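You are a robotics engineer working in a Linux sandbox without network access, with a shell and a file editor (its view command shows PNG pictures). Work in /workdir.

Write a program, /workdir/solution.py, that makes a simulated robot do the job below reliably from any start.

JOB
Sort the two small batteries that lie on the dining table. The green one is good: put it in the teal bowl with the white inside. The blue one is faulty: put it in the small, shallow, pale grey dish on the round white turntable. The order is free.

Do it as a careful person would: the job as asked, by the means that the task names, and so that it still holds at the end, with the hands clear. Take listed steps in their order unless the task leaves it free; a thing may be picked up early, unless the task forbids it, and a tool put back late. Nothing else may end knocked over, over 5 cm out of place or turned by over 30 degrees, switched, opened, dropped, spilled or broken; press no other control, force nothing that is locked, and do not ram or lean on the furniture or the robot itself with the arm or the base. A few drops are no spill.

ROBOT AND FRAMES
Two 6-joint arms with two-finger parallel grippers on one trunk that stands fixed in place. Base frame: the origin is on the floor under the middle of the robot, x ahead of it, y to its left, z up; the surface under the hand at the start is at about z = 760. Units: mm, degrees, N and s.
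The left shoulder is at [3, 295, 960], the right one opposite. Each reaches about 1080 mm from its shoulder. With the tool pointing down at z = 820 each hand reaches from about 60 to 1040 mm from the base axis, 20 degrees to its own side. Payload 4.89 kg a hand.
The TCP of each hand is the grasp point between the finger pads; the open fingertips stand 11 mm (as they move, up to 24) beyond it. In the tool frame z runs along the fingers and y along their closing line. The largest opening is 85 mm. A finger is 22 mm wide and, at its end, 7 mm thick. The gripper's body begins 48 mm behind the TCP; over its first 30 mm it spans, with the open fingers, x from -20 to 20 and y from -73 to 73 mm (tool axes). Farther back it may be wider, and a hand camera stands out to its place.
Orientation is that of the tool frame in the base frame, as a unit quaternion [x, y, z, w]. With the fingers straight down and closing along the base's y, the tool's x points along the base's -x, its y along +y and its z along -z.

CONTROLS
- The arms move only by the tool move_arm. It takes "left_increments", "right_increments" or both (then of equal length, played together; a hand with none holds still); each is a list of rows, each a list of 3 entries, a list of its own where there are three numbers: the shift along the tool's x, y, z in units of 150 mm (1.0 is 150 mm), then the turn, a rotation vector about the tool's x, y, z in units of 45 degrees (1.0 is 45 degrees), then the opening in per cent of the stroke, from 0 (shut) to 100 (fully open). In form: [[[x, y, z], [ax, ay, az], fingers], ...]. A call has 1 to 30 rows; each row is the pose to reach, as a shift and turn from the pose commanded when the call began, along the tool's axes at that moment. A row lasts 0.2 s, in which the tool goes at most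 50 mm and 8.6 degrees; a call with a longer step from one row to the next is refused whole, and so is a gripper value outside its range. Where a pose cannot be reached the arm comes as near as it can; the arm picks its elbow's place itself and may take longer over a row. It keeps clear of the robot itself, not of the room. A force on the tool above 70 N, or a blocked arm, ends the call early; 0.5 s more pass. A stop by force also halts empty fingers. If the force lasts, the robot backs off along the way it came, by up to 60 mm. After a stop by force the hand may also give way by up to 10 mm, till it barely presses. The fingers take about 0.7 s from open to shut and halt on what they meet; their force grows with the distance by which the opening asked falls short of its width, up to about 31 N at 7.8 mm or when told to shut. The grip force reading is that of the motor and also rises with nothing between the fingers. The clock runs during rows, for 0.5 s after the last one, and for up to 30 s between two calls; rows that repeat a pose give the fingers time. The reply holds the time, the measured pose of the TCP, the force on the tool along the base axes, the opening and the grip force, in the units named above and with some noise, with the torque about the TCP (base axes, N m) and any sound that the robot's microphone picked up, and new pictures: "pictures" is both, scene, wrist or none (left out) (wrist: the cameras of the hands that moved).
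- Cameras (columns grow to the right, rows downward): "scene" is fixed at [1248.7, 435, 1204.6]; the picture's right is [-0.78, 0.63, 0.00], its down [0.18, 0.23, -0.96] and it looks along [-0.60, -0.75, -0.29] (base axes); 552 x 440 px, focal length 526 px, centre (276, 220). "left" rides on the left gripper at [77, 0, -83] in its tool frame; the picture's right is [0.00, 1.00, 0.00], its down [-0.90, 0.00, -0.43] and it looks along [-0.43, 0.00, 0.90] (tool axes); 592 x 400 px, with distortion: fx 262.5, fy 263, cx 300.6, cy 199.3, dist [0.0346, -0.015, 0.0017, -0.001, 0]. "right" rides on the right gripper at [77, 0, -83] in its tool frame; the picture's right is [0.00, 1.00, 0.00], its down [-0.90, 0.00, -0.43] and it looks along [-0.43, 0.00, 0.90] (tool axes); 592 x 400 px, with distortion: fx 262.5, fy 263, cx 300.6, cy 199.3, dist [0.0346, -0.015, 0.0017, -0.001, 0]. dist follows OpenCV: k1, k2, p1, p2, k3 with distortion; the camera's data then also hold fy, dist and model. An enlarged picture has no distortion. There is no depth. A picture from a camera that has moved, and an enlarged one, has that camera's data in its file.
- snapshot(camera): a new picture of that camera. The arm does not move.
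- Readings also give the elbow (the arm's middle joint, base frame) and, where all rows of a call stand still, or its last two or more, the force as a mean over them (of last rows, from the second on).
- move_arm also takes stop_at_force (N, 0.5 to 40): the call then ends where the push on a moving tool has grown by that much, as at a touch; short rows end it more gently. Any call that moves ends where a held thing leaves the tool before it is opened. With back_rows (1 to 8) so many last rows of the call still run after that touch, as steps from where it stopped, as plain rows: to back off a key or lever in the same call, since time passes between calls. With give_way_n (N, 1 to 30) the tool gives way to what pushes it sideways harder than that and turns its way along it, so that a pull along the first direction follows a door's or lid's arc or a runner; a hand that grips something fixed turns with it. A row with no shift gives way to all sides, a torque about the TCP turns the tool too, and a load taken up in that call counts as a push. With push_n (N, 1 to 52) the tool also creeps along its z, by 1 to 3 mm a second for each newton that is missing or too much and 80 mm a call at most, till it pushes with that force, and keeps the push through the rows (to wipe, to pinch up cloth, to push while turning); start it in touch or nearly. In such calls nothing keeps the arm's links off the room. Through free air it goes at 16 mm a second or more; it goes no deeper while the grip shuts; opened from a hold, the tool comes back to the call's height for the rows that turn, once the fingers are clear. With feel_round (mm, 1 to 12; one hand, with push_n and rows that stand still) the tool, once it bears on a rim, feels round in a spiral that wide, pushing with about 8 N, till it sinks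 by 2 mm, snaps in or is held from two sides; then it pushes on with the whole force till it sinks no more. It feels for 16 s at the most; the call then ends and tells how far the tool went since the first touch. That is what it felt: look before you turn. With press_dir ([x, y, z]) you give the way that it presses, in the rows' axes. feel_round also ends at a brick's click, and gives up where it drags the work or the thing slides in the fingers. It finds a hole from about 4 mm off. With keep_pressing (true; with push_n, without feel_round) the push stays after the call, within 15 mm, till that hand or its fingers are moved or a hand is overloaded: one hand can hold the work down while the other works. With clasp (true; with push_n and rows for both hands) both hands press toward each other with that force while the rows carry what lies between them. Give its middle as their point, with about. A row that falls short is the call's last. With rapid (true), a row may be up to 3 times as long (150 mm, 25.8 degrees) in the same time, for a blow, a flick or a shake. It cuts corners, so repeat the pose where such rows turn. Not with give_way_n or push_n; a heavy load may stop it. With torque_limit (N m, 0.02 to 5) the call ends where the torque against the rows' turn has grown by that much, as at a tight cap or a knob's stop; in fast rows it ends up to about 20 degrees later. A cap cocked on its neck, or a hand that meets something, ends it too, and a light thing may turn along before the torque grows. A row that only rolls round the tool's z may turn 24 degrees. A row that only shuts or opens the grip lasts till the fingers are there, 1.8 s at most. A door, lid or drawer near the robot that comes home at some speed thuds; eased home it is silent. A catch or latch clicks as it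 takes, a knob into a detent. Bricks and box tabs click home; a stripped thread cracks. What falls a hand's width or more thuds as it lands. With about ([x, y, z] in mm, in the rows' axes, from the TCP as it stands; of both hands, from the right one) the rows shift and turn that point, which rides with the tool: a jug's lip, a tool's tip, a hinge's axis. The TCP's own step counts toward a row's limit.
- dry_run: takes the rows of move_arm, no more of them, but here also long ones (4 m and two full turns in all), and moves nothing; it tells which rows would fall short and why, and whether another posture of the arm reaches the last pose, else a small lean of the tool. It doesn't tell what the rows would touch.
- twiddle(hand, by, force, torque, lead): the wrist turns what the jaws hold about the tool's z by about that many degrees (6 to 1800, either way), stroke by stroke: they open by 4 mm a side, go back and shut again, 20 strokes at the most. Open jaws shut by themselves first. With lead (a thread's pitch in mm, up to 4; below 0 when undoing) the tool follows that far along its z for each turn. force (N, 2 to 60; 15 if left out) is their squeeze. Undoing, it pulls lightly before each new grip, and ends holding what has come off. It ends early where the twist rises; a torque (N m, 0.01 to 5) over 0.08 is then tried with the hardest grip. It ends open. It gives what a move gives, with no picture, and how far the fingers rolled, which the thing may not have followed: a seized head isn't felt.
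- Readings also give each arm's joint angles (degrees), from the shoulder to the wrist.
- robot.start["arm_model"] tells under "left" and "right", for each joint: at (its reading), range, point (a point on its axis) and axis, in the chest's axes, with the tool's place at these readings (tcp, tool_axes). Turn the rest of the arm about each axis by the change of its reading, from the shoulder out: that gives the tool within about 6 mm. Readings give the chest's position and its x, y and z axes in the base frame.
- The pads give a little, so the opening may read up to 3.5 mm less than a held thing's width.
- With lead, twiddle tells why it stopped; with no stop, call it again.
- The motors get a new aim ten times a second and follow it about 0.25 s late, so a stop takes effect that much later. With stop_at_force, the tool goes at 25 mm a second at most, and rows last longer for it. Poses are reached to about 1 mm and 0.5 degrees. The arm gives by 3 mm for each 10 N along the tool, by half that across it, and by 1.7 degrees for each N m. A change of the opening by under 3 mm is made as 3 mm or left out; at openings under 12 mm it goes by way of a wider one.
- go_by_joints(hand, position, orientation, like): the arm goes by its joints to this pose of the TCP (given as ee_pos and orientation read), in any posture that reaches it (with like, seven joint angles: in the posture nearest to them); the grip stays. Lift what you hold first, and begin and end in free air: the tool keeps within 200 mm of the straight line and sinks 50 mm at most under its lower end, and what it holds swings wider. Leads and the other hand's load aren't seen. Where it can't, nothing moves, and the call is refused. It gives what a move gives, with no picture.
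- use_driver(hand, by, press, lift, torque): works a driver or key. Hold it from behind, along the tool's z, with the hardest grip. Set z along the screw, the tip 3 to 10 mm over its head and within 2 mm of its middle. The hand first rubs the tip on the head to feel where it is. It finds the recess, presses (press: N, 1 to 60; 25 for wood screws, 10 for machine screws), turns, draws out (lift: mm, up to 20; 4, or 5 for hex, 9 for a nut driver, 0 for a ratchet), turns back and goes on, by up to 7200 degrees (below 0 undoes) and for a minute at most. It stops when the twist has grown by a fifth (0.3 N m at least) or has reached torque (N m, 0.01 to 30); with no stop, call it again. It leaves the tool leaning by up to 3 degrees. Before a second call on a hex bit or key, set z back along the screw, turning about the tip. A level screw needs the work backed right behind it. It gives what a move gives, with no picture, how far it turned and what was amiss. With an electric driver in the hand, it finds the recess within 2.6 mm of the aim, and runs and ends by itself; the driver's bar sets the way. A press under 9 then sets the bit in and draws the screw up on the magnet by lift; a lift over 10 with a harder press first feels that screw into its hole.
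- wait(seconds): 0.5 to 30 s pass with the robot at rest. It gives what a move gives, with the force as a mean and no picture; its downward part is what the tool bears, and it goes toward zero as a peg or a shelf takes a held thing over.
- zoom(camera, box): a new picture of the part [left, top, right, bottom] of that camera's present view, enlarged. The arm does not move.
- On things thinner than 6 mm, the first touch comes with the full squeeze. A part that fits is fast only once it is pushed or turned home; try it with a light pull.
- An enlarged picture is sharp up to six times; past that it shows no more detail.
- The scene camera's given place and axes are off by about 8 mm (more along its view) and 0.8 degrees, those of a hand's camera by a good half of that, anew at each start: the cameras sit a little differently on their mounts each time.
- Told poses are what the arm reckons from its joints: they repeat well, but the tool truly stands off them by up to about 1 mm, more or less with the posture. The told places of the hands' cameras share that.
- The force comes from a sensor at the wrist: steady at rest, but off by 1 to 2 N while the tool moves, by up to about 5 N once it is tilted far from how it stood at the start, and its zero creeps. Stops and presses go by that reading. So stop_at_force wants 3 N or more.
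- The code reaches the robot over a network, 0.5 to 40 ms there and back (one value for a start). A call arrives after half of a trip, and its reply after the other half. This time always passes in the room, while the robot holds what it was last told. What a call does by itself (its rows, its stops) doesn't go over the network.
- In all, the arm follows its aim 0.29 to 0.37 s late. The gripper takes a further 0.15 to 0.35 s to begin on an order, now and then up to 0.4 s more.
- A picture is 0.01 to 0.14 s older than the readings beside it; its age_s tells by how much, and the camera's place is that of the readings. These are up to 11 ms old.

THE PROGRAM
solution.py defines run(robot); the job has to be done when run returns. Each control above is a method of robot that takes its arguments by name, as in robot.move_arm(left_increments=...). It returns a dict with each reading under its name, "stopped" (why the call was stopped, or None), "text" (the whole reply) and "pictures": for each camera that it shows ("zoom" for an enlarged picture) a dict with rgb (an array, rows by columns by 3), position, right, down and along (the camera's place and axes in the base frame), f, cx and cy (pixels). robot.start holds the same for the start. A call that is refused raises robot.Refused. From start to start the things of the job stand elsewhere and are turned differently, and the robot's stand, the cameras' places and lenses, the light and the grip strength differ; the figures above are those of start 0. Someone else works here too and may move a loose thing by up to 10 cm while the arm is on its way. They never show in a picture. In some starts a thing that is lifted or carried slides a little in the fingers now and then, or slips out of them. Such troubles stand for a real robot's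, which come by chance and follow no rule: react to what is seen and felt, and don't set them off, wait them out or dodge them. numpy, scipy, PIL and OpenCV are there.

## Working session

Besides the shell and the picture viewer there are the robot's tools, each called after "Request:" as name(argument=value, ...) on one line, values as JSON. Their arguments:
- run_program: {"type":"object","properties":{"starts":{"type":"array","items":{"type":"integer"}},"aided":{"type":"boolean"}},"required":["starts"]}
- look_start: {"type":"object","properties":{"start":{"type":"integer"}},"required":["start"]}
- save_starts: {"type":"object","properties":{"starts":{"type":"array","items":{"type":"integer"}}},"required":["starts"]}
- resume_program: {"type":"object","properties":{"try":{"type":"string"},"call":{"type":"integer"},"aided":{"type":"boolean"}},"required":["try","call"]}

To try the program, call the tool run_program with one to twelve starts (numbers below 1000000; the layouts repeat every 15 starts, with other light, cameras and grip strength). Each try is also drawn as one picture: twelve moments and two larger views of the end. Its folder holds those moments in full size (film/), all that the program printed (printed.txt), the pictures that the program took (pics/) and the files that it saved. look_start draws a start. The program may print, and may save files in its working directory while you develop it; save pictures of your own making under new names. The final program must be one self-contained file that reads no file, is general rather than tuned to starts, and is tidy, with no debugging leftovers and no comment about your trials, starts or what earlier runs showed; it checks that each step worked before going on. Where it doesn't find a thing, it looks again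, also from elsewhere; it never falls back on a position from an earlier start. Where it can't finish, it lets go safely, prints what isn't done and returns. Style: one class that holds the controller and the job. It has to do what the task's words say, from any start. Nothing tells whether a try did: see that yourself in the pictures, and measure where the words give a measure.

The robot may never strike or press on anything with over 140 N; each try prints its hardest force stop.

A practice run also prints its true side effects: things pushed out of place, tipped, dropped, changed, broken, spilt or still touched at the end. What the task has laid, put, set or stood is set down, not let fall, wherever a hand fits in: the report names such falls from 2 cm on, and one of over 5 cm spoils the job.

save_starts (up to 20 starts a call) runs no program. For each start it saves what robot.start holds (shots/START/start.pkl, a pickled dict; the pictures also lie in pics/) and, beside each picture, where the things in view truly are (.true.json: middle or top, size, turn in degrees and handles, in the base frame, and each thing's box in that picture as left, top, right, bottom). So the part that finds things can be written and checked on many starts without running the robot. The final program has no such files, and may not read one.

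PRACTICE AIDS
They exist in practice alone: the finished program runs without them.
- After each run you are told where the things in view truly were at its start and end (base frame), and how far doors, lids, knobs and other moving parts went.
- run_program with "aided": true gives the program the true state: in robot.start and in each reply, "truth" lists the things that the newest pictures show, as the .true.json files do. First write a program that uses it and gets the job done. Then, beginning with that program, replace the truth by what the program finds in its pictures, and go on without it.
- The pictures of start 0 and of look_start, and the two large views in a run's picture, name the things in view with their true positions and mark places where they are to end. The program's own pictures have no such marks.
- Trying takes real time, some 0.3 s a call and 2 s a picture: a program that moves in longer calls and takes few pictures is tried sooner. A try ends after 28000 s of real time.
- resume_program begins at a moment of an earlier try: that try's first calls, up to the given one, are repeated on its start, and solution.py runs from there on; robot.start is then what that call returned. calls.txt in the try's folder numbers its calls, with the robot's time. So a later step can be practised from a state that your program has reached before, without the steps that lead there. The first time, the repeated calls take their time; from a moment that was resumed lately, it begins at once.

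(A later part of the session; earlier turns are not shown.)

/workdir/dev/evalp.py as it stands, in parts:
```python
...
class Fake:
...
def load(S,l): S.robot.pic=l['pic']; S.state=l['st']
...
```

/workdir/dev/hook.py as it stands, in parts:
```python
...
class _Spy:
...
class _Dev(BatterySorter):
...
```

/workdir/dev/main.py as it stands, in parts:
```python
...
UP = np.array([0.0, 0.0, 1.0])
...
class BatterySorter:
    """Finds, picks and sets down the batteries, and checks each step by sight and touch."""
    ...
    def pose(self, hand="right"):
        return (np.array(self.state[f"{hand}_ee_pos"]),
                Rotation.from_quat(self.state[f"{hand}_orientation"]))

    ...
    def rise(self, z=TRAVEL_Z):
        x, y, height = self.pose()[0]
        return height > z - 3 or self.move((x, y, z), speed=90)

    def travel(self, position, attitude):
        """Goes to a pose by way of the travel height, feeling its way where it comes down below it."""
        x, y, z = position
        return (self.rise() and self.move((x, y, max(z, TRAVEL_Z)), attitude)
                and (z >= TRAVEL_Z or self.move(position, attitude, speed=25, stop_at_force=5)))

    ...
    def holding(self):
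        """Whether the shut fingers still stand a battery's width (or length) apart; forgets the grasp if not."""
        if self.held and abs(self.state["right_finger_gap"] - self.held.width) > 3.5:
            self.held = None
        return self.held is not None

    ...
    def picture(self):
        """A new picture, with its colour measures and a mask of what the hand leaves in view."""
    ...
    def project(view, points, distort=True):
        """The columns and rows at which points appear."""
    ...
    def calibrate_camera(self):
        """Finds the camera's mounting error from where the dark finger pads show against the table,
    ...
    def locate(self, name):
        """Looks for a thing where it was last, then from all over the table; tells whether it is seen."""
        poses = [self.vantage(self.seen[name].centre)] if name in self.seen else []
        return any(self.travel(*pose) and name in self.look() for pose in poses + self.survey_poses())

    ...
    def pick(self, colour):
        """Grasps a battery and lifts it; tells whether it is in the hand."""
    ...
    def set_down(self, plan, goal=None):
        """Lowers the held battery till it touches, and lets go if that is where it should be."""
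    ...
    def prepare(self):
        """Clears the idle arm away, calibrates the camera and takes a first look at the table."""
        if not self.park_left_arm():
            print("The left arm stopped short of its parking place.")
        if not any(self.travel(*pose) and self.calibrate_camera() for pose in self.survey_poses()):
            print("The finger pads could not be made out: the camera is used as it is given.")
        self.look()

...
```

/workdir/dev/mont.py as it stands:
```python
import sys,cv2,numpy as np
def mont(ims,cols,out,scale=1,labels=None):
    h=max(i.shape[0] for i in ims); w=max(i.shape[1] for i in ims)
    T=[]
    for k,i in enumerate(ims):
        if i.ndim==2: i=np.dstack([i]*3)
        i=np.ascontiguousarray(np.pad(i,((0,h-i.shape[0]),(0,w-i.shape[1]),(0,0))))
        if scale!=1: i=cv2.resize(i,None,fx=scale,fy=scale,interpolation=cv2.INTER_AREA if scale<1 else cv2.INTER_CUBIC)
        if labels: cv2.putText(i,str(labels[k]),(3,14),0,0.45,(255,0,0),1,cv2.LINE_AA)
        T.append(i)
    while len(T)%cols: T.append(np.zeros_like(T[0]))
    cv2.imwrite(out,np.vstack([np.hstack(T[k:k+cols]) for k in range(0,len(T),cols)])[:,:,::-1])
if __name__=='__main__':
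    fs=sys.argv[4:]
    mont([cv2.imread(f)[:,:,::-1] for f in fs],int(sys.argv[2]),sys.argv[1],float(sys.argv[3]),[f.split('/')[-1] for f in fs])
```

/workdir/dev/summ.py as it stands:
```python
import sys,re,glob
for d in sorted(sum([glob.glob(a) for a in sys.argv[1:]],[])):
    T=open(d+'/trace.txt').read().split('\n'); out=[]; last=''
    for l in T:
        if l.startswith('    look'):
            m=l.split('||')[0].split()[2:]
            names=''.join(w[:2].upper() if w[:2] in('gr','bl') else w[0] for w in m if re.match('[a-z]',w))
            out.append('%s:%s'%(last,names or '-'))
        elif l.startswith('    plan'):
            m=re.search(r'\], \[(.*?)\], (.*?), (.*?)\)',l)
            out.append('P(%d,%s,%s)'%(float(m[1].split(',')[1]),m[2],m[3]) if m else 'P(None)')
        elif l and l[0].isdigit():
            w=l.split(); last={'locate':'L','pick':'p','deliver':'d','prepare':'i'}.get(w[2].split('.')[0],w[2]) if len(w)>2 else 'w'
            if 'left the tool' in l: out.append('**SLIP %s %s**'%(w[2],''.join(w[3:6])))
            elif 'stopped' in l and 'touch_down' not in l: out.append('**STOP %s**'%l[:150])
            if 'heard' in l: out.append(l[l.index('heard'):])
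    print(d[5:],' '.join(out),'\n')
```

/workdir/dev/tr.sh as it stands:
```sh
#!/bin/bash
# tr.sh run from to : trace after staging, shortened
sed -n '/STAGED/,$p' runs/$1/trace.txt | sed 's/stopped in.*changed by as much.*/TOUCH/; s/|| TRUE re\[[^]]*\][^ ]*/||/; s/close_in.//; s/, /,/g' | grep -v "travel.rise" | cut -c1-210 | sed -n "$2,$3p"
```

Request:
run_program(starts=[165,166,167,168,176,178], aided=true)

```text
start 165: the program ran to its end; ended at 140 s after 91 calls; force stops 0; side effects: none; picture: runs/010_start165/film.png
truly, at the start (base frame, mm): rechargeable battery middle [742.0, -105.0, 767.0], turned -45.0 degrees; bowl middle [601.0, -318.0, 791.0], turned -45.0 degrees; rechargeable battery middle [471.0, -180.0, 767.0], turned -160.0 degrees; trinket dish middle [998.0, -256.0, 810.0], turned -115.0 degrees
truly, at the end (base frame, mm): rechargeable battery middle [598.0, -318.0, 771.0], turned 10.0 degrees; bowl middle [601.0, -318.0, 791.0], turned -45.0 degrees; rechargeable battery middle [989.0, -259.0, 809.0], turned -170.0 degrees; trinket dish middle [998.0, -256.0, 810.0], turned -115.0 degrees; glass teapot lid middle [976.0, -480.0, 862.0], turned -45.0 degrees; pepper shaker middle [969.0, -145.0, 821.0], turned 45.0 degrees
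truly, parts that move: lazy susan turntable turns from 0 (shut) to 360 (open) degrees: -70 at the start, -70.1 to -70 on the way, -70.1 at the end
Done: the blue battery is in the dish.
Done: the green battery is in the bowl.

start 166: the program ran to its end; ended at 241 s after 158 calls; force stops 0; side effects: none; picture: runs/010_start166/film.png
truly, at the start (base frame, mm): rechargeable battery middle [742.0, -176.0, 767.0], turned -45.0 degrees; bowl middle [601.0, -389.0, 791.0], turned -45.0 degrees; rechargeable battery middle [531.0, -267.0, 767.0], turned 136.0 degrees; trinket dish middle [998.0, -327.0, 810.0], turned -115.0 degrees
truly, at the end (base frame, mm): rechargeable battery middle [605.0, -400.0, 771.0], turned 2.0 degrees; bowl middle [605.0, -400.0, 791.0], turned -48.0 degrees; rechargeable battery middle [997.0, -326.0, 805.0], turned -175.0 degrees; trinket dish middle [997.0, -327.0, 810.0], turned -115.0 degrees; glass teapot lid middle [976.0, -551.0, 862.0], turned -45.0 degrees; glass teapot middle [975.0, -563.0, 807.0], turned 85.0 degrees; pepper shaker middle [969.0, -216.0, 821.0], turned 45.0 degrees
truly, parts that move: lazy susan turntable turns from 0 (shut) to 360 (open) degrees: -70 at the start, -70.2 to -70 on the way, -70.1 at the end
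Done: the blue battery is in the dish.
Done: the green battery is in the bowl.

start 167: the program ran to its end; ended at 177 s after 121 calls; force stops 0; side effects: none; picture: runs/010_start167/film.png
truly, at the start (base frame, mm): rechargeable battery middle [742.0, -105.0, 767.0], turned -45.0 degrees; bowl middle [601.0, -318.0, 791.0], turned -45.0 degrees; rechargeable battery middle [628.0, -194.0, 767.0], turned 154.0 degrees; trinket dish middle [998.0, -256.0, 810.0], turned -115.0 degrees
truly, at the end (base frame, mm): rechargeable battery middle [602.0, -319.0, 771.0], turned 11.0 degrees; bowl middle [601.0, -318.0, 791.0], turned -45.0 degrees; rechargeable battery middle [998.0, -259.0, 805.0], turned -169.0 degrees; trinket dish middle [998.0, -256.0, 810.0], turned -115.0 degrees; glass teapot lid middle [976.0, -480.0, 862.0], turned -45.0 degrees; pepper shaker middle [969.0, -146.0, 821.0], turned 45.0 degrees; glass teapot middle [975.0, -493.0, 807.0], turned 85.0 degrees
truly, parts that move: lazy susan turntable turns from 0 (shut) to 360 (open) degrees: -70 at the start, -70 to -70 on the way, -70 at the end
Done: the blue battery is in the dish.
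Done: the green battery is in the bowl.

start 168: the program ran to its end; ended at 273 s after 187 calls; force stops 0; side effects: none; picture: runs/010_start168/film.png
truly, at the start (base frame, mm): rechargeable battery middle [742.0, -105.0, 767.0], turned -45.0 degrees; bowl middle [601.0, -318.0, 791.0], turned -45.0 degrees; rechargeable battery middle [575.0, -137.0, 767.0], turned -64.0 degrees; trinket dish middle [998.0, -256.0, 810.0], turned -115.0 degrees
truly, at the end (base frame, mm): rechargeable battery middle [601.0, -319.0, 771.0], turned 11.0 degrees; bowl middle [601.0, -318.0, 791.0], turned -45.0 degrees; rechargeable battery middle [997.0, -260.0, 805.0], turned -170.0 degrees; trinket dish middle [997.0, -256.0, 810.0], turned -115.0 degrees; glass teapot lid middle [976.0, -480.0, 862.0], turned -45.0 degrees; pepper shaker middle [969.0, -145.0, 821.0], turned 45.0 degrees
truly, parts that move: lazy susan turntable turns from 0 (shut) to 360 (open) degrees: -70 at the start, -70.1 to -70 on the way, -70.1 at the end
Done: the blue battery is in the dish.
Done: the green battery is in the bowl.

start 176: the program ran to its end; ended at 203 s after 144 calls; force stops 0; side effects: none; picture: runs/010_start176/film.png
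truly, at the start (base frame, mm): rechargeable battery middle [742.0, -105.0, 767.0], turned -45.0 degrees; bowl middle [601.0, -318.0, 791.0], turned -45.0 degrees; rechargeable battery middle [515.0, -92.0, 767.0], turned 85.0 degrees; trinket dish middle [998.0, -256.0, 810.0], turned -115.0 degrees; glass teapot lid middle [976.0, -480.0, 862.0], turned -45.0 degrees
truly, at the end (base frame, mm): rechargeable battery middle [601.0, -319.0, 771.0], turned 11.0 degrees; bowl middle [601.0, -318.0, 791.0], turned -45.0 degrees; rechargeable battery middle [999.0, -258.0, 805.0], turned 10.0 degrees; trinket dish middle [998.0, -256.0, 810.0], turned -115.0 degrees; glass teapot lid middle [976.0, -480.0, 862.0], turned -45.0 degrees; pepper shaker middle [969.0, -146.0, 821.0], turned 45.0 degrees; glass teapot middle [975.0, -493.0, 807.0], turned 85.0 degrees
truly, parts that move: lazy susan turntable turns from 0 (shut) to 360 (open) degrees: -70 at the start, -70 to -69.9 on the way, -69.9 at the end
Done: the blue battery is in the dish.
Done: the green battery is in the bowl.

start 178: the program ran to its end; ended at 151 s after 94 calls; force stops 0; side effects: none; picture: runs/010_start178/film.png
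truly, at the start (base frame, mm): rechargeable battery middle [742.0, -105.0, 767.0], turned -45.0 degrees; bowl middle [601.0, -318.0, 791.0], turned -45.0 degrees; rechargeable battery middle [526.0, -199.0, 767.0], turned 153.0 degrees; trinket dish middle [998.0, -256.0, 810.0], turned -115.0 degrees
truly, at the end (base frame, mm): rechargeable battery middle [601.0, -319.0, 771.0], turned 11.0 degrees; bowl middle [601.0, -318.0, 791.0], turned -45.0 degrees; rechargeable battery middle [920.0, -215.0, 767.0], turned 90.0 degrees; trinket dish middle [998.0, -256.0, 810.0], turned -115.0 degrees; glass teapot lid middle [976.0, -480.0, 862.0], turned -45.0 degrees; pepper shaker middle [969.0, -145.0, 821.0], turned 45.0 degrees
truly, parts that move: lazy susan turntable turns from 0 (shut) to 360 (open) degrees: -70 at the start, -70 to -70 on the way, -70 at the end
Not done: the blue battery was not seen in the dish.
Done: the green battery is in the bowl.
```

```bash
cd /workdir && python3 dev/summ.py 'runs/010*' | sed 's/_scenario._stage[a-z._]*/S/g'; dev/tr.sh 010_start166 1 30; dev/tr.sh 010_start165 1 24 | grep "look\|plan"
```

```text
010_start165 i:BLbdGRt L:d S:BLbGR P(0,38,59.8) S:BL S:BL L:BLb P(36,28,5.2) p:BLbGR p:GR P(16,25.6,6.0) d:d d:d L:BLd L:dGR P(0,38,100.0) p:GR p:GR P(0,25.6,4.8) d:b d:b L:bGR L:BLd L:bGR 

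010_start166 i:BLbGRt L:BLbGR L:bGR L:d S:BLbGR P(0,38,43.2) S:BL S:- S:BLbGR P(0,38,100.0) S:BL S:BL **SLIP S [482.8,-182.0,842.3]** S:BLb P(0,38,100.0) S:BL S:BL L:BLb P(None) L:b L:BLb P(36,68,-1.5) p:BLb p:BL P(0,61.0,12.4) L:BLbGR P(12,38,19.8) p:BL p:BL P(12,25.6,8.3) d:d d:d L:BLd L:dGR P(0,38,100.0) p:GR p:GR P(0,25.6,4.7) d:b d:b L:bGR L:BLd L:bGR 

010_start167 i:BLbGRt L:BLbGR L:BLbGR L:d S:BLbGR P(0,38,5.8) S:BLb S:BLGR L:BLb P(-24,68,10.1) p:BLb p:b P(-12,61.0,6.8) L:BLbGR P(12,38,32.5) p:BLGR p:BL P(12,25.6,8.2) d:d d:d L:BLd L:BLGR P(0,38,100.0) p:GR p:GR P(0,25.6,4.8) d:b d:b L:bGR L:BLd L:bGR 

010_start168 i:BLbdGRt L:d S:BLbGR P(0,38,42.8) S:BL P(0,38,100.0) S:BL P(0,38,100.0) S:BL S:BL **SLIP S [534.4,-54.7,899.5]** heard: thud S:BLbGR P(0,38,100.0) S:- S:BLbGR P(0,38,100.0) S:- S:BLbGR P(0,38,100.0) S:- L:BLbGR P(12,38,100.0) p:BL p:BL **SLIP pick [513.3,-81.4,849.3]** L:BLbGR P(12,38,100.0) p:BL p:BL **SLIP pick [501.8,-72.0,847.9]** L:BLbGR P(12,38,100.0) p:BL p:BL **SLIP pick [512.1,-75.2,846.4]** L:BLbGR P(12,38,100.0) p:BL p:BL **SLIP pick [504.3,-74.8,837.9]** L:BLbGR P(12,38,100.0) p:BL p:BL P(12,25.6,8.2) d:d d:d L:BLd L:dGR P(0,38,100.0) p:GR p:GR P(0,25.6,4.8) d:b d:b L:bGR L:BLd L:bGR 

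010_start176 i:BLbGRt L:BLbGR L:bdGR S:BLb P(0,38,100.0) S:BL S:BL L:bGR L:BLb P(12,38,-0.8) p:BLGR L:BLdGR P(0,68,5.8) p:BLGR P(0,68,6.2) p:BLGR p:BLGR P(0,61.0,100.0) L:BLb P(12,38,100.0) p:BL p:BL P(12,25.6,8.2) d:d d:d L:BLd L:BLdGR P(0,38,100.0) p:GR p:GR P(0,25.6,4.8) d:b d:b L:bGR L:BLd L:bGR 

010_start178 i:BLbdGRt L:d S:BLbGR P(0,38,39.5) S:BL S:BL L:bGR L:bGR L:bGR L:d L:b L:bGR L:bGR L:dGR L:d L:dGR P(0,38,100.0) p:GR p:GR P(0,25.6,4.8) d:b d:b L:bGR L:bGR L:bGR L:b L:d L:bGR L:bGR L:bGR L:d L:d L:bGR 

0 0 STAGED
62 104.7 locate.travel [479.8,-186.7,980.6] gap 21.2 F [0.6,0.2,-1.0]   
    look 14 blue[597,-352,767]/7/table bowl[604,-394,771] || bo[602,-392,791]/-45/0 re[592,-347,767]/-170/144 tr[998,-327,810]/-115/0
    plan None
68 107.7 locate.travel [597.2,-352.0,979.7] gap 21.2 F [-0.3,0.6,0.4]   
    look 15 bowl[604,-394,771] || bo[602,-392,791]/-45/0 re[592,-347,767]/-170/144 tr[998,-327,810]/-115/0
70 110.4 locate.travel [559.3,-219.7,1089.3] gap 21.2 F [0.0,-0.1,-0.1]   
    look 16 blue[593,-351,767]/13/table bowl[604,-397,771] || bo[602,-392,791]/-45/0 re[592,-347,767]/-170/144 tr[998,-327,810]/-115/0
    plan ([592.0,-346.0,780.0],[103.0,36.0,180.0],68,-1.5)
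77 114.5 pick.travel [581.1,-301.9,900.5] gap 68.0 F [-1.5,2.3,-0.2]   
78 117.8 pick.travel [581.8,-301.7,843.3] gap 68.0 F [-0.9,1.4,0.4]   
    look 17 blue[592,-350,767]/6/table bowl[601,-394,771] || bo[602,-392,791]/-45/0 re[592,-347,767]/-170/144 tr[998,-327,810]/-115/0
80 119.2 pick.[579.7,-300.5,843.2] gap 68.0 F [-1.5,1.4,0.4]   
81 123.3 pick.touch_down [589.4,-340.3,787.1] gap 68.0 F [-1.3,2.5,0.2]   
82 125.3 pick.touch_down [590.5,-345.2,780.5] gap 68.0 F [-1.4,2.3,0.8] TOUCH
83 126.4 pick [590.6,-345.4,784.5] gap 68.0 F [-0.9,2.6,-1.3]   
    look 18 blue[597,-353,767]/1/table || bo[601,-393,791]/-45/1 re[592,-347,767]/-170/144 tr[998,-327,810]/-115/0
85 129.1 pick.set_gap [590.4,-345.1,784.8] gap 49.2 F [-1.4,2.6,-0.7]   
86 131.4 pick [580.6,-300.7,843.6] gap 49.2 F [-1.5,1.8,-1.1]   
    plan ([540.0,-268.0,785.0],[-162.0,0.0,-180.0],61.0,12.4)
89 136.9 deliver.set_aside.travel [539.3,-268.0,900.0] gap 48.8 F [-0.4,-0.1,-0.3]   
90 140.6 deliver.set_aside.travel [540.2,-267.9,835.1] gap 48.8 F [0.3,0.0,0.0]   
91 143.5 deliver.set_aside.set_down.touch_down [538.8,-268.3,793.1] gap 48.8 F [-0.4,0.0,0.8]   
92 145.3 deliver.set_aside.set_down.touch_down [539.1,-268.4,785.3] gap 48.8 F [-0.3,0.8,0.8] TOUCH
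93 146.6 deliver.set_aside.set_down.set_gap [539.1,-268.4,785.3] gap 60.8 F [-0.4,0.7,0.0]   
94 148.4 deliver.set_aside.set_down [539.6,-267.4,835.0] gap 60.8 F [-0.5,0.2,-0.4]   
96 151.6 locate.travel [539.4,-267.3,979.8] gap 60.8 F [0.1,0.3,-0.4]   
    look 19 blue[535,-271,767]/-73/table bowl[607,-402,771] green[747,-177,767]/-41/table || bo[605,-400,791]/-48/0 re[532,-270,767]/-72/108 tr[998,-327,810]/-115/0
    plan ([535.0,-273.0,785.0],[-73.0,12.0,180.0],38,19.8)
103 155.6 pick.travel [539.1,-286.0,899.7] gap 38.0 F [0.5,-0.2,0.8]   
    look 6 blue[563,-257,767]/0/table bowl[602,-318,771] || bo[601,-318,791]/-45/0 re[560,-256,767]/-180/36 tr[998,-256,810]/-115/0
    plan ([538.0,-257.0,786.0],[-180.0,36.0,180.0],28,5.2)
    look 7 blue[565,-256,767]/1/table bowl[604,-319,771] green[741,-98,767]/-10/table || bo[601,-318,791]/-45/0 re[560,-256,767]/-180/36 tr[998,-256,810]/-115/0
    look 8 green[733,-108,767]/40/table || bo[601,-318,791]/-45/0 re[560,-256,767]/-180/36 tr[998,-256,810]/-115/0
    plan ([976.0,-262.0,838.0],[-170.0,16.0,-180.0],25.6,6.0)
    look 9 dish[997,-258,805] || bo[601,-318,791]/-45/0 re[988,-260,852]/-171/40 tr[998,-256,810]/-115/0
    look 10 dish[1003,-258,805] || bo[601,-318,791]/-45/0 re[985,-259,812]/-171/40 tr[998,-256,810]/-115/0
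```

```bash
cd /workdir && sed 's/stopped in.*changed by as much.*/TOUCH/; s/|| TRUE re\[[^]]*\][^ ]* bo\[[^]]*\][^ ]*/||/; s/close_in.//; s/, /,/g; s/_scenario._stage/S/; s/; the commanded.*one//; s/tr\[.*//' runs/010_start168/trace.txt | grep -v "travel\.rise.*\]   $\|plan" | cut -c1-190 | sed -n '17,100p' | grep -v "locate.travel\|pick.travel"
```

```text
    look 6 blue[534,-54,767]/-62/table || re[534,-55,767]/-64/0 
24 36.4 S.pick.[534.6,-54.1,843.3] gap 38.0 F [0.1,-0.1,-0.4]   
25 39.7 S.pick.touch_down [534.0,-53.6,790.9] gap 38.0 F [-0.3,-0.6,-0.1]   
26 41.6 S.pick.touch_down [534.1,-53.6,782.9] gap 38.0 F [0.4,-0.4,0.6] TOUCH
27 42.7 S.pick [533.7,-54.6,785.0] gap 38.0 F [0.0,0.2,0.3]   
    look 7 blue[533,-54,767]/-63/table || re[534,-55,767]/-64/0 
29 44.8 S.pick.set_gap [533.6,-54.5,785.0] gap 14.0 F [-0.2,-0.6,0.0]   
30 46.7 S.pick [534.5,-54.5,843.0] gap 14.0 F [0.3,-0.6,-0.4]   
31 48.5 S.travel.rise [534.4,-54.7,899.5] gap 0.0 F [0.3,-0.1,-0.6] stopped in row 5 (right hand): the held thing left the tool  heard: thud
    look 8 blue[507,-72,767]/-60/table bowl[602,-316,771] green[742,-106,767]/-42/table || re[506,-70,767]/-60/180 
    look 9  || re[506,-70,767]/-60/180 
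    look 10 blue[506,-72,767]/-59/table bowl[602,-316,771] green[742,-106,767]/-42/table || re[506,-70,767]/-60/180 
    look 11  || re[506,-70,767]/-60/180 
    look 12 blue[506,-72,767]/-60/table bowl[602,-316,771] green[742,-106,767]/-42/table || re[506,-70,767]/-60/180 
    look 13  || re[506,-70,767]/-60/180 
0 0 STAGED
    look 14 blue[506,-72,767]/-59/table bowl[602,-316,771] green[742,-106,767]/-42/table || re[506,-70,767]/-60/180 
    look 15 blue[506,-69,767]/-61/table || re[506,-70,767]/-60/180 
63 97.1 pick.[513.7,-82.2,849.5] gap 38.0 F [-0.7,-0.6,-0.5]   
64 100.8 pick.touch_down [508.2,-71.5,792.3] gap 38.0 F [-0.2,-0.8,-0.4]   
65 102.7 pick.touch_down [506.7,-70.4,784.6] gap 38.0 F [-0.6,-0.2,0.0] TOUCH
66 103.8 pick [506.9,-70.4,786.7] gap 38.0 F [-0.6,-0.1,-0.6]   
    look 16 blue[502,-63,767]/-60/table || re[506,-70,767]/-60/180 
68 105.8 pick.set_gap [506.8,-70.4,786.5] gap 14.0 F [-0.9,-0.1,-0.4]   
69 107.6 pick [513.3,-81.4,849.3] gap 0.0 F [-0.2,0.1,-1.2] stopped in row 7 (right hand): the held thing left the tool  
    look 17 blue[494,-63,767]/-55/table bowl[602,-316,771] green[742,-106,767]/-41/table || re[494,-61,767]/-56/144 
    look 18 blue[494,-59,767]/-56/table || re[494,-61,767]/-56/144 
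81 120.7 pick.[501.9,-71.0,849.3] gap 38.0 F [-0.2,-0.4,-0.7]   
82 124.4 pick.touch_down [495.2,-62.6,792.8] gap 38.0 F [-0.5,-0.3,-0.6]   
83 126.4 pick.touch_down [494.1,-60.6,784.7] gap 38.0 F [-0.1,-0.4,-0.8] TOUCH
84 127.5 pick [494.1,-60.5,786.7] gap 38.0 F [0.1,-0.1,-0.8]   
    look 19 blue[493,-59,767]/-55/table || re[494,-61,767]/-56/144 
86 129.5 pick.set_gap [494.4,-60.7,787.5] gap 13.6 F [-0.7,0.0,1.0]   
87 131.2 pick [501.8,-72.0,847.9] gap 0.0 F [-0.5,0.0,-1.1] stopped in row 7 (right hand): the held thing left the tool  
    look 20 blue[505,-66,767]/-53/table bowl[601,-316,771] green[742,-106,767]/-41/table || re[505,-64,767]/-53/180 
    look 21 blue[504,-63,767]/-53/table || re[505,-64,767]/-53/180 
99 144.5 pick.[513.2,-75.0,848.6] gap 38.0 F [-0.7,-0.4,-1.2]   
100 148.2 pick.touch_down [504.8,-65.2,792.6] gap 38.0 F [-0.3,0.3,-0.5]   
101 150.2 pick.touch_down [504.5,-64.4,784.9] gap 38.0 F [-0.8,0.1,-0.7] TOUCH
102 151.3 pick [504.5,-64.5,786.8] gap 38.0 F [-0.4,0.3,-1.1]   
    look 22 blue[503,-62,767]/-53/table || re[505,-64,767]/-53/180 
104 153.2 pick.set_gap [504.4,-64.4,786.8] gap 14.0 F [-0.3,0.0,-0.8]   
105 155.0 pick [512.1,-75.2,846.4] gap 0.0 F [-0.4,0.1,-0.8] stopped in row 6 (right hand): the held thing left the tool  
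    look 23 blue[498,-68,767]/-54/table bowl[602,-316,771] green[742,-106,767]/-42/table || re[498,-66,767]/-54/108 
    look 24 blue[497,-64,767]/-54/table || re[498,-66,767]/-54/108 
117 168.3 pick.[506.1,-77.1,848.7] gap 38.0 F [-0.3,-0.2,-0.8]   
118 172.0 pick.touch_down [498.5,-67.0,793.1] gap 38.0 F [-0.3,0.1,-0.7]   
119 174.0 pick.touch_down [498.1,-65.6,784.6] gap 38.0 F [-0.6,0.3,0.1] TOUCH
120 175.1 pick [498.3,-65.7,786.8] gap 38.0 F [-0.7,0.0,-1.1]   
    look 25 blue[496,-64,767]/-54/table || re[498,-66,767]/-54/108 
122 176.9 pick.set_gap [498.2,-65.6,787.9] gap 13.6 F [-1.0,0.5,2.2]   
123 178.4 pick [504.3,-74.8,837.9] gap 0.0 F [-0.3,-0.3,-1.6] stopped in row 6 (right hand): the held thing left the tool  
    look 26 blue[502,-71,767]/-53/table bowl[602,-316,771] green[742,-106,767]/-42/table || re[502,-69,767]/-54/108 
    look 27 blue[501,-67,767]/-54/table || re[502,-69,767]/-54/108 
135 192.1 pick.[509.7,-78.7,849.1] gap 38.0 F [-0.3,-0.3,-1.0]   
136 195.8 pick.touch_down [503.4,-70.4,793.2] gap 38.0 F [-0.2,0.3,-0.6]   
137 197.7 pick.touch_down [502.5,-68.1,784.8] gap 38.0 F [-0.1,-0.2,-0.3] TOUCH
138 198.8 pick [502.4,-68.4,786.8] gap 38.0 F [-0.3,-0.4,-1.0]   
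    look 28 blue[500,-66,767]/-54/table || re[502,-69,767]/-54/108 
140 201.0 pick.set_gap [502.4,-68.3,788.2] gap 13.6 F [-1.0,0.2,3.1]   
```

```bash
cd /workdir && cat > /tmp/a.py <<'E'
import sys; sys.path.insert(0,'dev')
import pickle,numpy as np,cv2
from mont import mont
from evalp import *
L=pickle.load(open('runs/010_start168/log.pkl','rb'))
S=M.BatterySorter(Fake()); load(S,L[0]); S.calibrate_camera(); ims=[]
for k in (9,15,16):
    load(S,L[k]); v=S.picture(); ims+=[v.rgb,np.uint8(np.clip(v.tint['blue']*400+50,0,255)*(0.5+0.5*v.clear))]
mont(ims[0::2]+ims[1::2],3,'/tmp/m.png',0.9)
E
python3 /tmp/a.py
cat > dev/griptest.py <<'E'

def run(robot):
    spy=_Spy(robot); job=_Dev(spy); res=[]
    try:
        job.prepare(); job.locate('dish')
        for k in range(15):
            lean=(12,0,24)[k%3]; job.reaching_lean=lambda p:lean
            if not job.locate('blue'): break
            n0=spy.n; ok=job.pick('blue'); tried=job.opening==0
            if ok: job.rise(); ok=job.holding()
            if ok:
                g=job.held; job.travel(g.position+50*UP,g.attitude)
                ok=job.holding()
                if ok: job.set_down(SimpleNamespace(position=g.position,attitude=g.attitude,way=UP,standoff=50,gap=26))
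            res.append('%d:%s'%(lean,'ok' if ok else 'SLIP' if tried else 'none'))
        print(' '.join(res))
    finally: _pk.dump(spy.log,open('log.pkl','wb'))
E
cat dev/main.py dev/hook.py dev/griptest.py > solution.py
```

```text
(no output)
```

View /tmp/m.png

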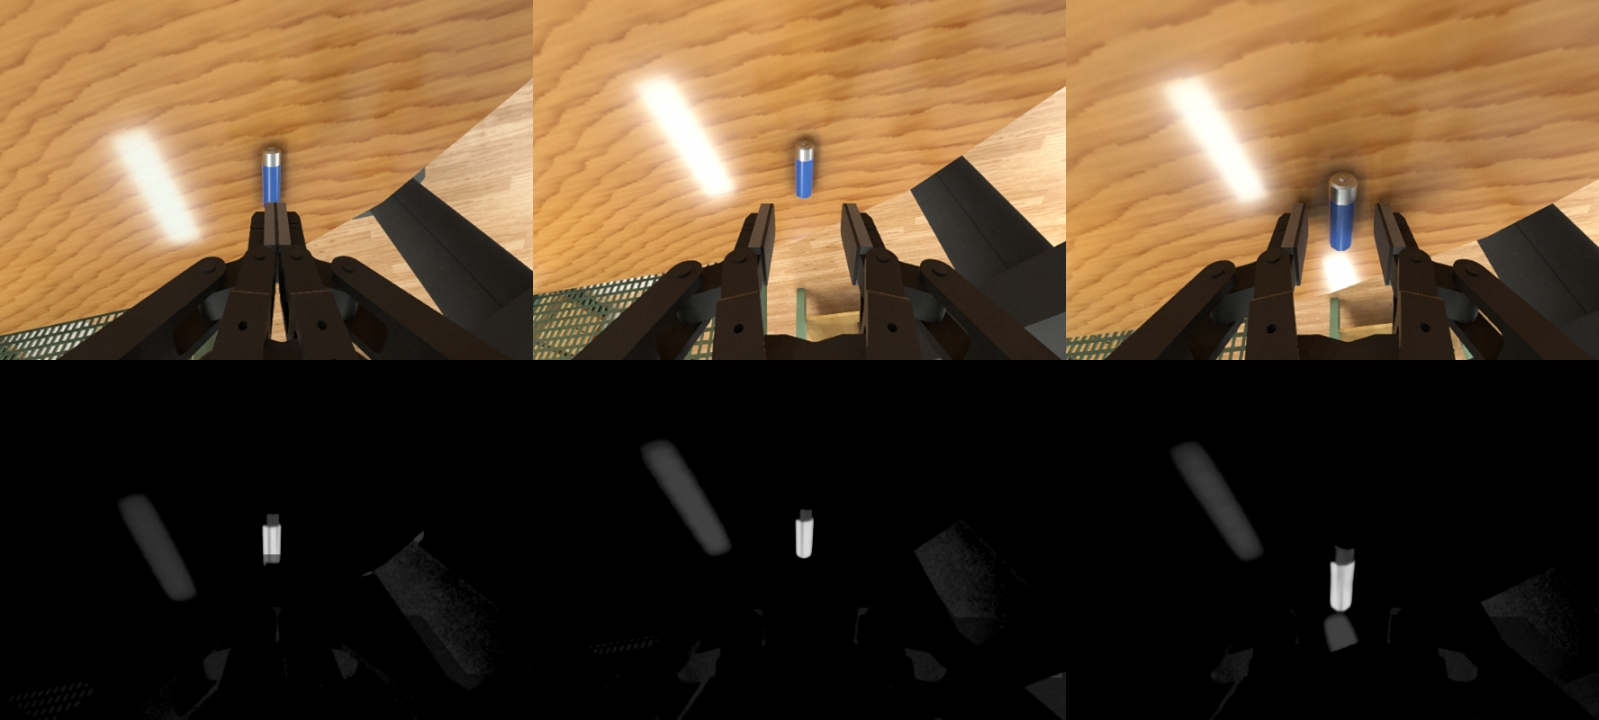

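Request:
run_program(starts=[168,110,105,109], aided=true)

```text
start 168: the program ran to its end; ended at 500 s after 278 calls; force stops 0; side effects: none; picture: runs/011_start168/film.png
truly, at the start (base frame, mm): rechargeable battery middle [742.0, -105.0, 767.0], turned -45.0 degrees; bowl middle [601.0, -318.0, 791.0], turned -45.0 degrees; rechargeable battery middle [575.0, -137.0, 767.0], turned -64.0 degrees; trinket dish middle [998.0, -256.0, 810.0], turned -115.0 degrees
truly, at the end (base frame, mm): rechargeable battery middle [742.0, -105.0, 767.0], turned -45.0 degrees; bowl middle [601.0, -318.0, 791.0], turned -45.0 degrees; rechargeable battery middle [569.0, -165.0, 767.0], turned -61.0 degrees; trinket dish middle [998.0, -256.0, 810.0], turned -115.0 degrees; pepper shaker middle [969.0, -145.0, 821.0], turned 45.0 degrees
truly, parts that move: lazy susan turntable turns from 0 (shut) to 360 (open) degrees: -70 at the start, -70 to -70 on the way, -70 at the end
12:SLIP 0:none 24:ok 12:SLIP 0:ok 24:ok 12:ok 0:SLIP 24:ok 12:SLIP 0:ok 24:SLIP 12:ok 0:ok 24:ok

start 110: the program ran to its end; ended at 495 s after 290 calls; force stops 0; side effects: none; picture: runs/011_start110/film.png
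truly, at the start (base frame, mm): rechargeable battery middle [742.0, -105.0, 767.0], turned -45.0 degrees; bowl middle [601.0, -318.0, 791.0], turned -45.0 degrees; rechargeable battery middle [475.0, -197.0, 767.0], turned -17.0 degrees; trinket dish middle [998.0, -256.0, 810.0], turned -115.0 degrees; glass teapot lid middle [976.0, -480.0, 862.0], turned -45.0 degrees
truly, at the end (base frame, mm): rechargeable battery middle [742.0, -105.0, 767.0], turned -45.0 degrees; bowl middle [601.0, -318.0, 791.0], turned -45.0 degrees; rechargeable battery middle [455.0, -196.0, 767.0], turned -21.0 degrees; trinket dish middle [998.0, -256.0, 810.0], turned -115.0 degrees
truly, parts that move: lazy susan turntable turns from 0 (shut) to 360 (open) degrees: -70 at the start, -70 to -70 on the way, -70 at the end
12:ok 0:SLIP 24:ok 12:ok 0:SLIP 24:ok 12:SLIP 0:ok 24:ok 12:ok 0:SLIP 24:SLIP 12:ok 0:ok 24:ok

start 105: the program ran to its end; ended at 524 s after 323 calls; force stops 0; side effects: none; picture: runs/011_start105/film.png
truly, at the start (base frame, mm): rechargeable battery middle [742.0, -105.0, 767.0], turned -45.0 degrees; bowl middle [601.0, -318.0, 791.0], turned -45.0 degrees; rechargeable battery middle [471.0, -180.0, 767.0], turned -160.0 degrees; trinket dish middle [998.0, -256.0, 810.0], turned -115.0 degrees
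truly, at the end (base frame, mm): rechargeable battery middle [742.0, -105.0, 767.0], turned -45.0 degrees; bowl middle [601.0, -318.0, 791.0], turned -45.0 degrees; rechargeable battery middle [474.0, -177.0, 767.0], turned -153.0 degrees; trinket dish middle [998.0, -256.0, 810.0], turned -115.0 degrees
12:ok 0:ok 24:ok 12:ok 0:ok 24:ok 12:ok 0:ok 24:ok 12:ok 0:ok 24:ok 12:ok 0:ok 24:ok

start 109: the program ran to its end; ended at 478 s after 300 calls; force stops 0; side effects: none; picture: runs/011_start109/film.png
truly, at the start (base frame, mm): rechargeable battery middle [777.0, -70.0, 767.0], turned -45.0 degrees; bowl middle [637.0, -283.0, 791.0], turned -45.0 degrees; rechargeable battery middle [662.0, -116.0, 767.0], turned -140.0 degrees; trinket dish middle [1033.0, -221.0, 810.0], turned -115.0 degrees
truly, at the end (base frame, mm): rechargeable battery middle [777.0, -70.0, 767.0], turned -45.0 degrees; bowl middle [637.0, -283.0, 791.0], turned -45.0 degrees; rechargeable battery middle [645.0, -113.0, 767.0], turned -135.0 degrees; trinket dish middle [1033.0, -221.0, 810.0], turned -115.0 degrees; pepper shaker middle [1005.0, -110.0, 821.0], turned 45.0 degrees
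12:ok 0:ok 24:SLIP 12:ok 0:ok 24:ok 12:SLIP 0:ok 24:ok 12:ok 0:SLIP 24:ok 12:ok 0:ok 24:ok
```

```bash
cd /workdir && cat > /tmp/a.py <<'E'
import sys; sys.path.insert(0,'dev')
import pickle,numpy as np,cv2,glob,re
from mont import mont
from evalp import *
D=[]
for f in sorted(glob.glob('runs/0*/trace.txt')):
    T=open(f).read().split('\n')
    for i,l in enumerate(T):
        if 'left the tool' in l:
            p=np.array(eval(re.search(r'\[.*?\]',l)[0]))
            for m in T[i+1:i+8]:
                if 'look' in m:
                    c=[np.array(eval(x)) for x in re.findall(r'(?:blue|green)(\[.*?\])',m)]
                    if c: D.append((round(p[2]),round(min(np.hypot(*(x-p)[:2]) for x in c)),l.split()[2].split('.')[-1])); break
print(len(D),sorted(D))
# top-down map of the table
ims=[]
for run in ('008_start135','008_start139','008_start136'):
    L=pickle.load(open(f'runs/{run}/log.pkl','rb')); S=M.BatterySorter(Fake()); load(S,L[0]); S.calibrate_camera()
    x,y=np.mgrid[1400:200:-2.5,450:-850:-2.5]; out=np.zeros(x.shape+(3,),np.uint8)
    for l in L[::-1]:
        load(S,l)
        if S.pose()[0][2]<950: continue
        v=S.picture(); P=np.dstack([x,y,0*x+760]); c,r=np.float32(S.project(v,P))
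        ok=(cv2.remap(v.clear,c,r,1)>.9)&((P-v.position)@v.along>50)
        out[ok]=cv2.remap(v.rgb,c,r,1)[ok]
    for X in range(300,1400,100): cv2.line(out,(0,int((1400-X)/2.5)),(8,int((1400-X)/2.5)),(255,255,0)); cv2.putText(out,str(X),(10,int((1400-X)/2.5)+4),0,.35,(255,255,0))
    for Y in range(-800,450,100): cv2.putText(out,str(Y),(int((450-Y)/2.5)-12,470),0,.35,(255,255,0))
    ims.append(out)
mont(ims,3,'/tmp/m.png',1.1)
E
python3 /tmp/a.py
```

```text
26 [(813, 3, 'pick'), (831, 10, 'pick'), (832, 14, 'pick'), (833, 10, 'pick'), (833, 15, 'pick'), (835, 5, 'pick'), (838, 4, 'pick'), (840, 20, 'pick'), (842, 4, 'pick'), (842, 5, 'pick'), (842, 26, 'pick'), (843, 5, 'pick'), (843, 7, 'pick'), (843, 14, 'pick'), (846, 16, 'pick'), (848, 6, 'pick'), (848, 7, 'pick'), (849, 5, 'pick'), (849, 27, 'pick'), (850, 14, 'pick'), (857, 15, 'travel'), (897, 7, 'rise'), (899, 12, 'rise'), (900, 20, 'travel'), (900, 32, 'rise'), (900, 39, 'rise')]
```

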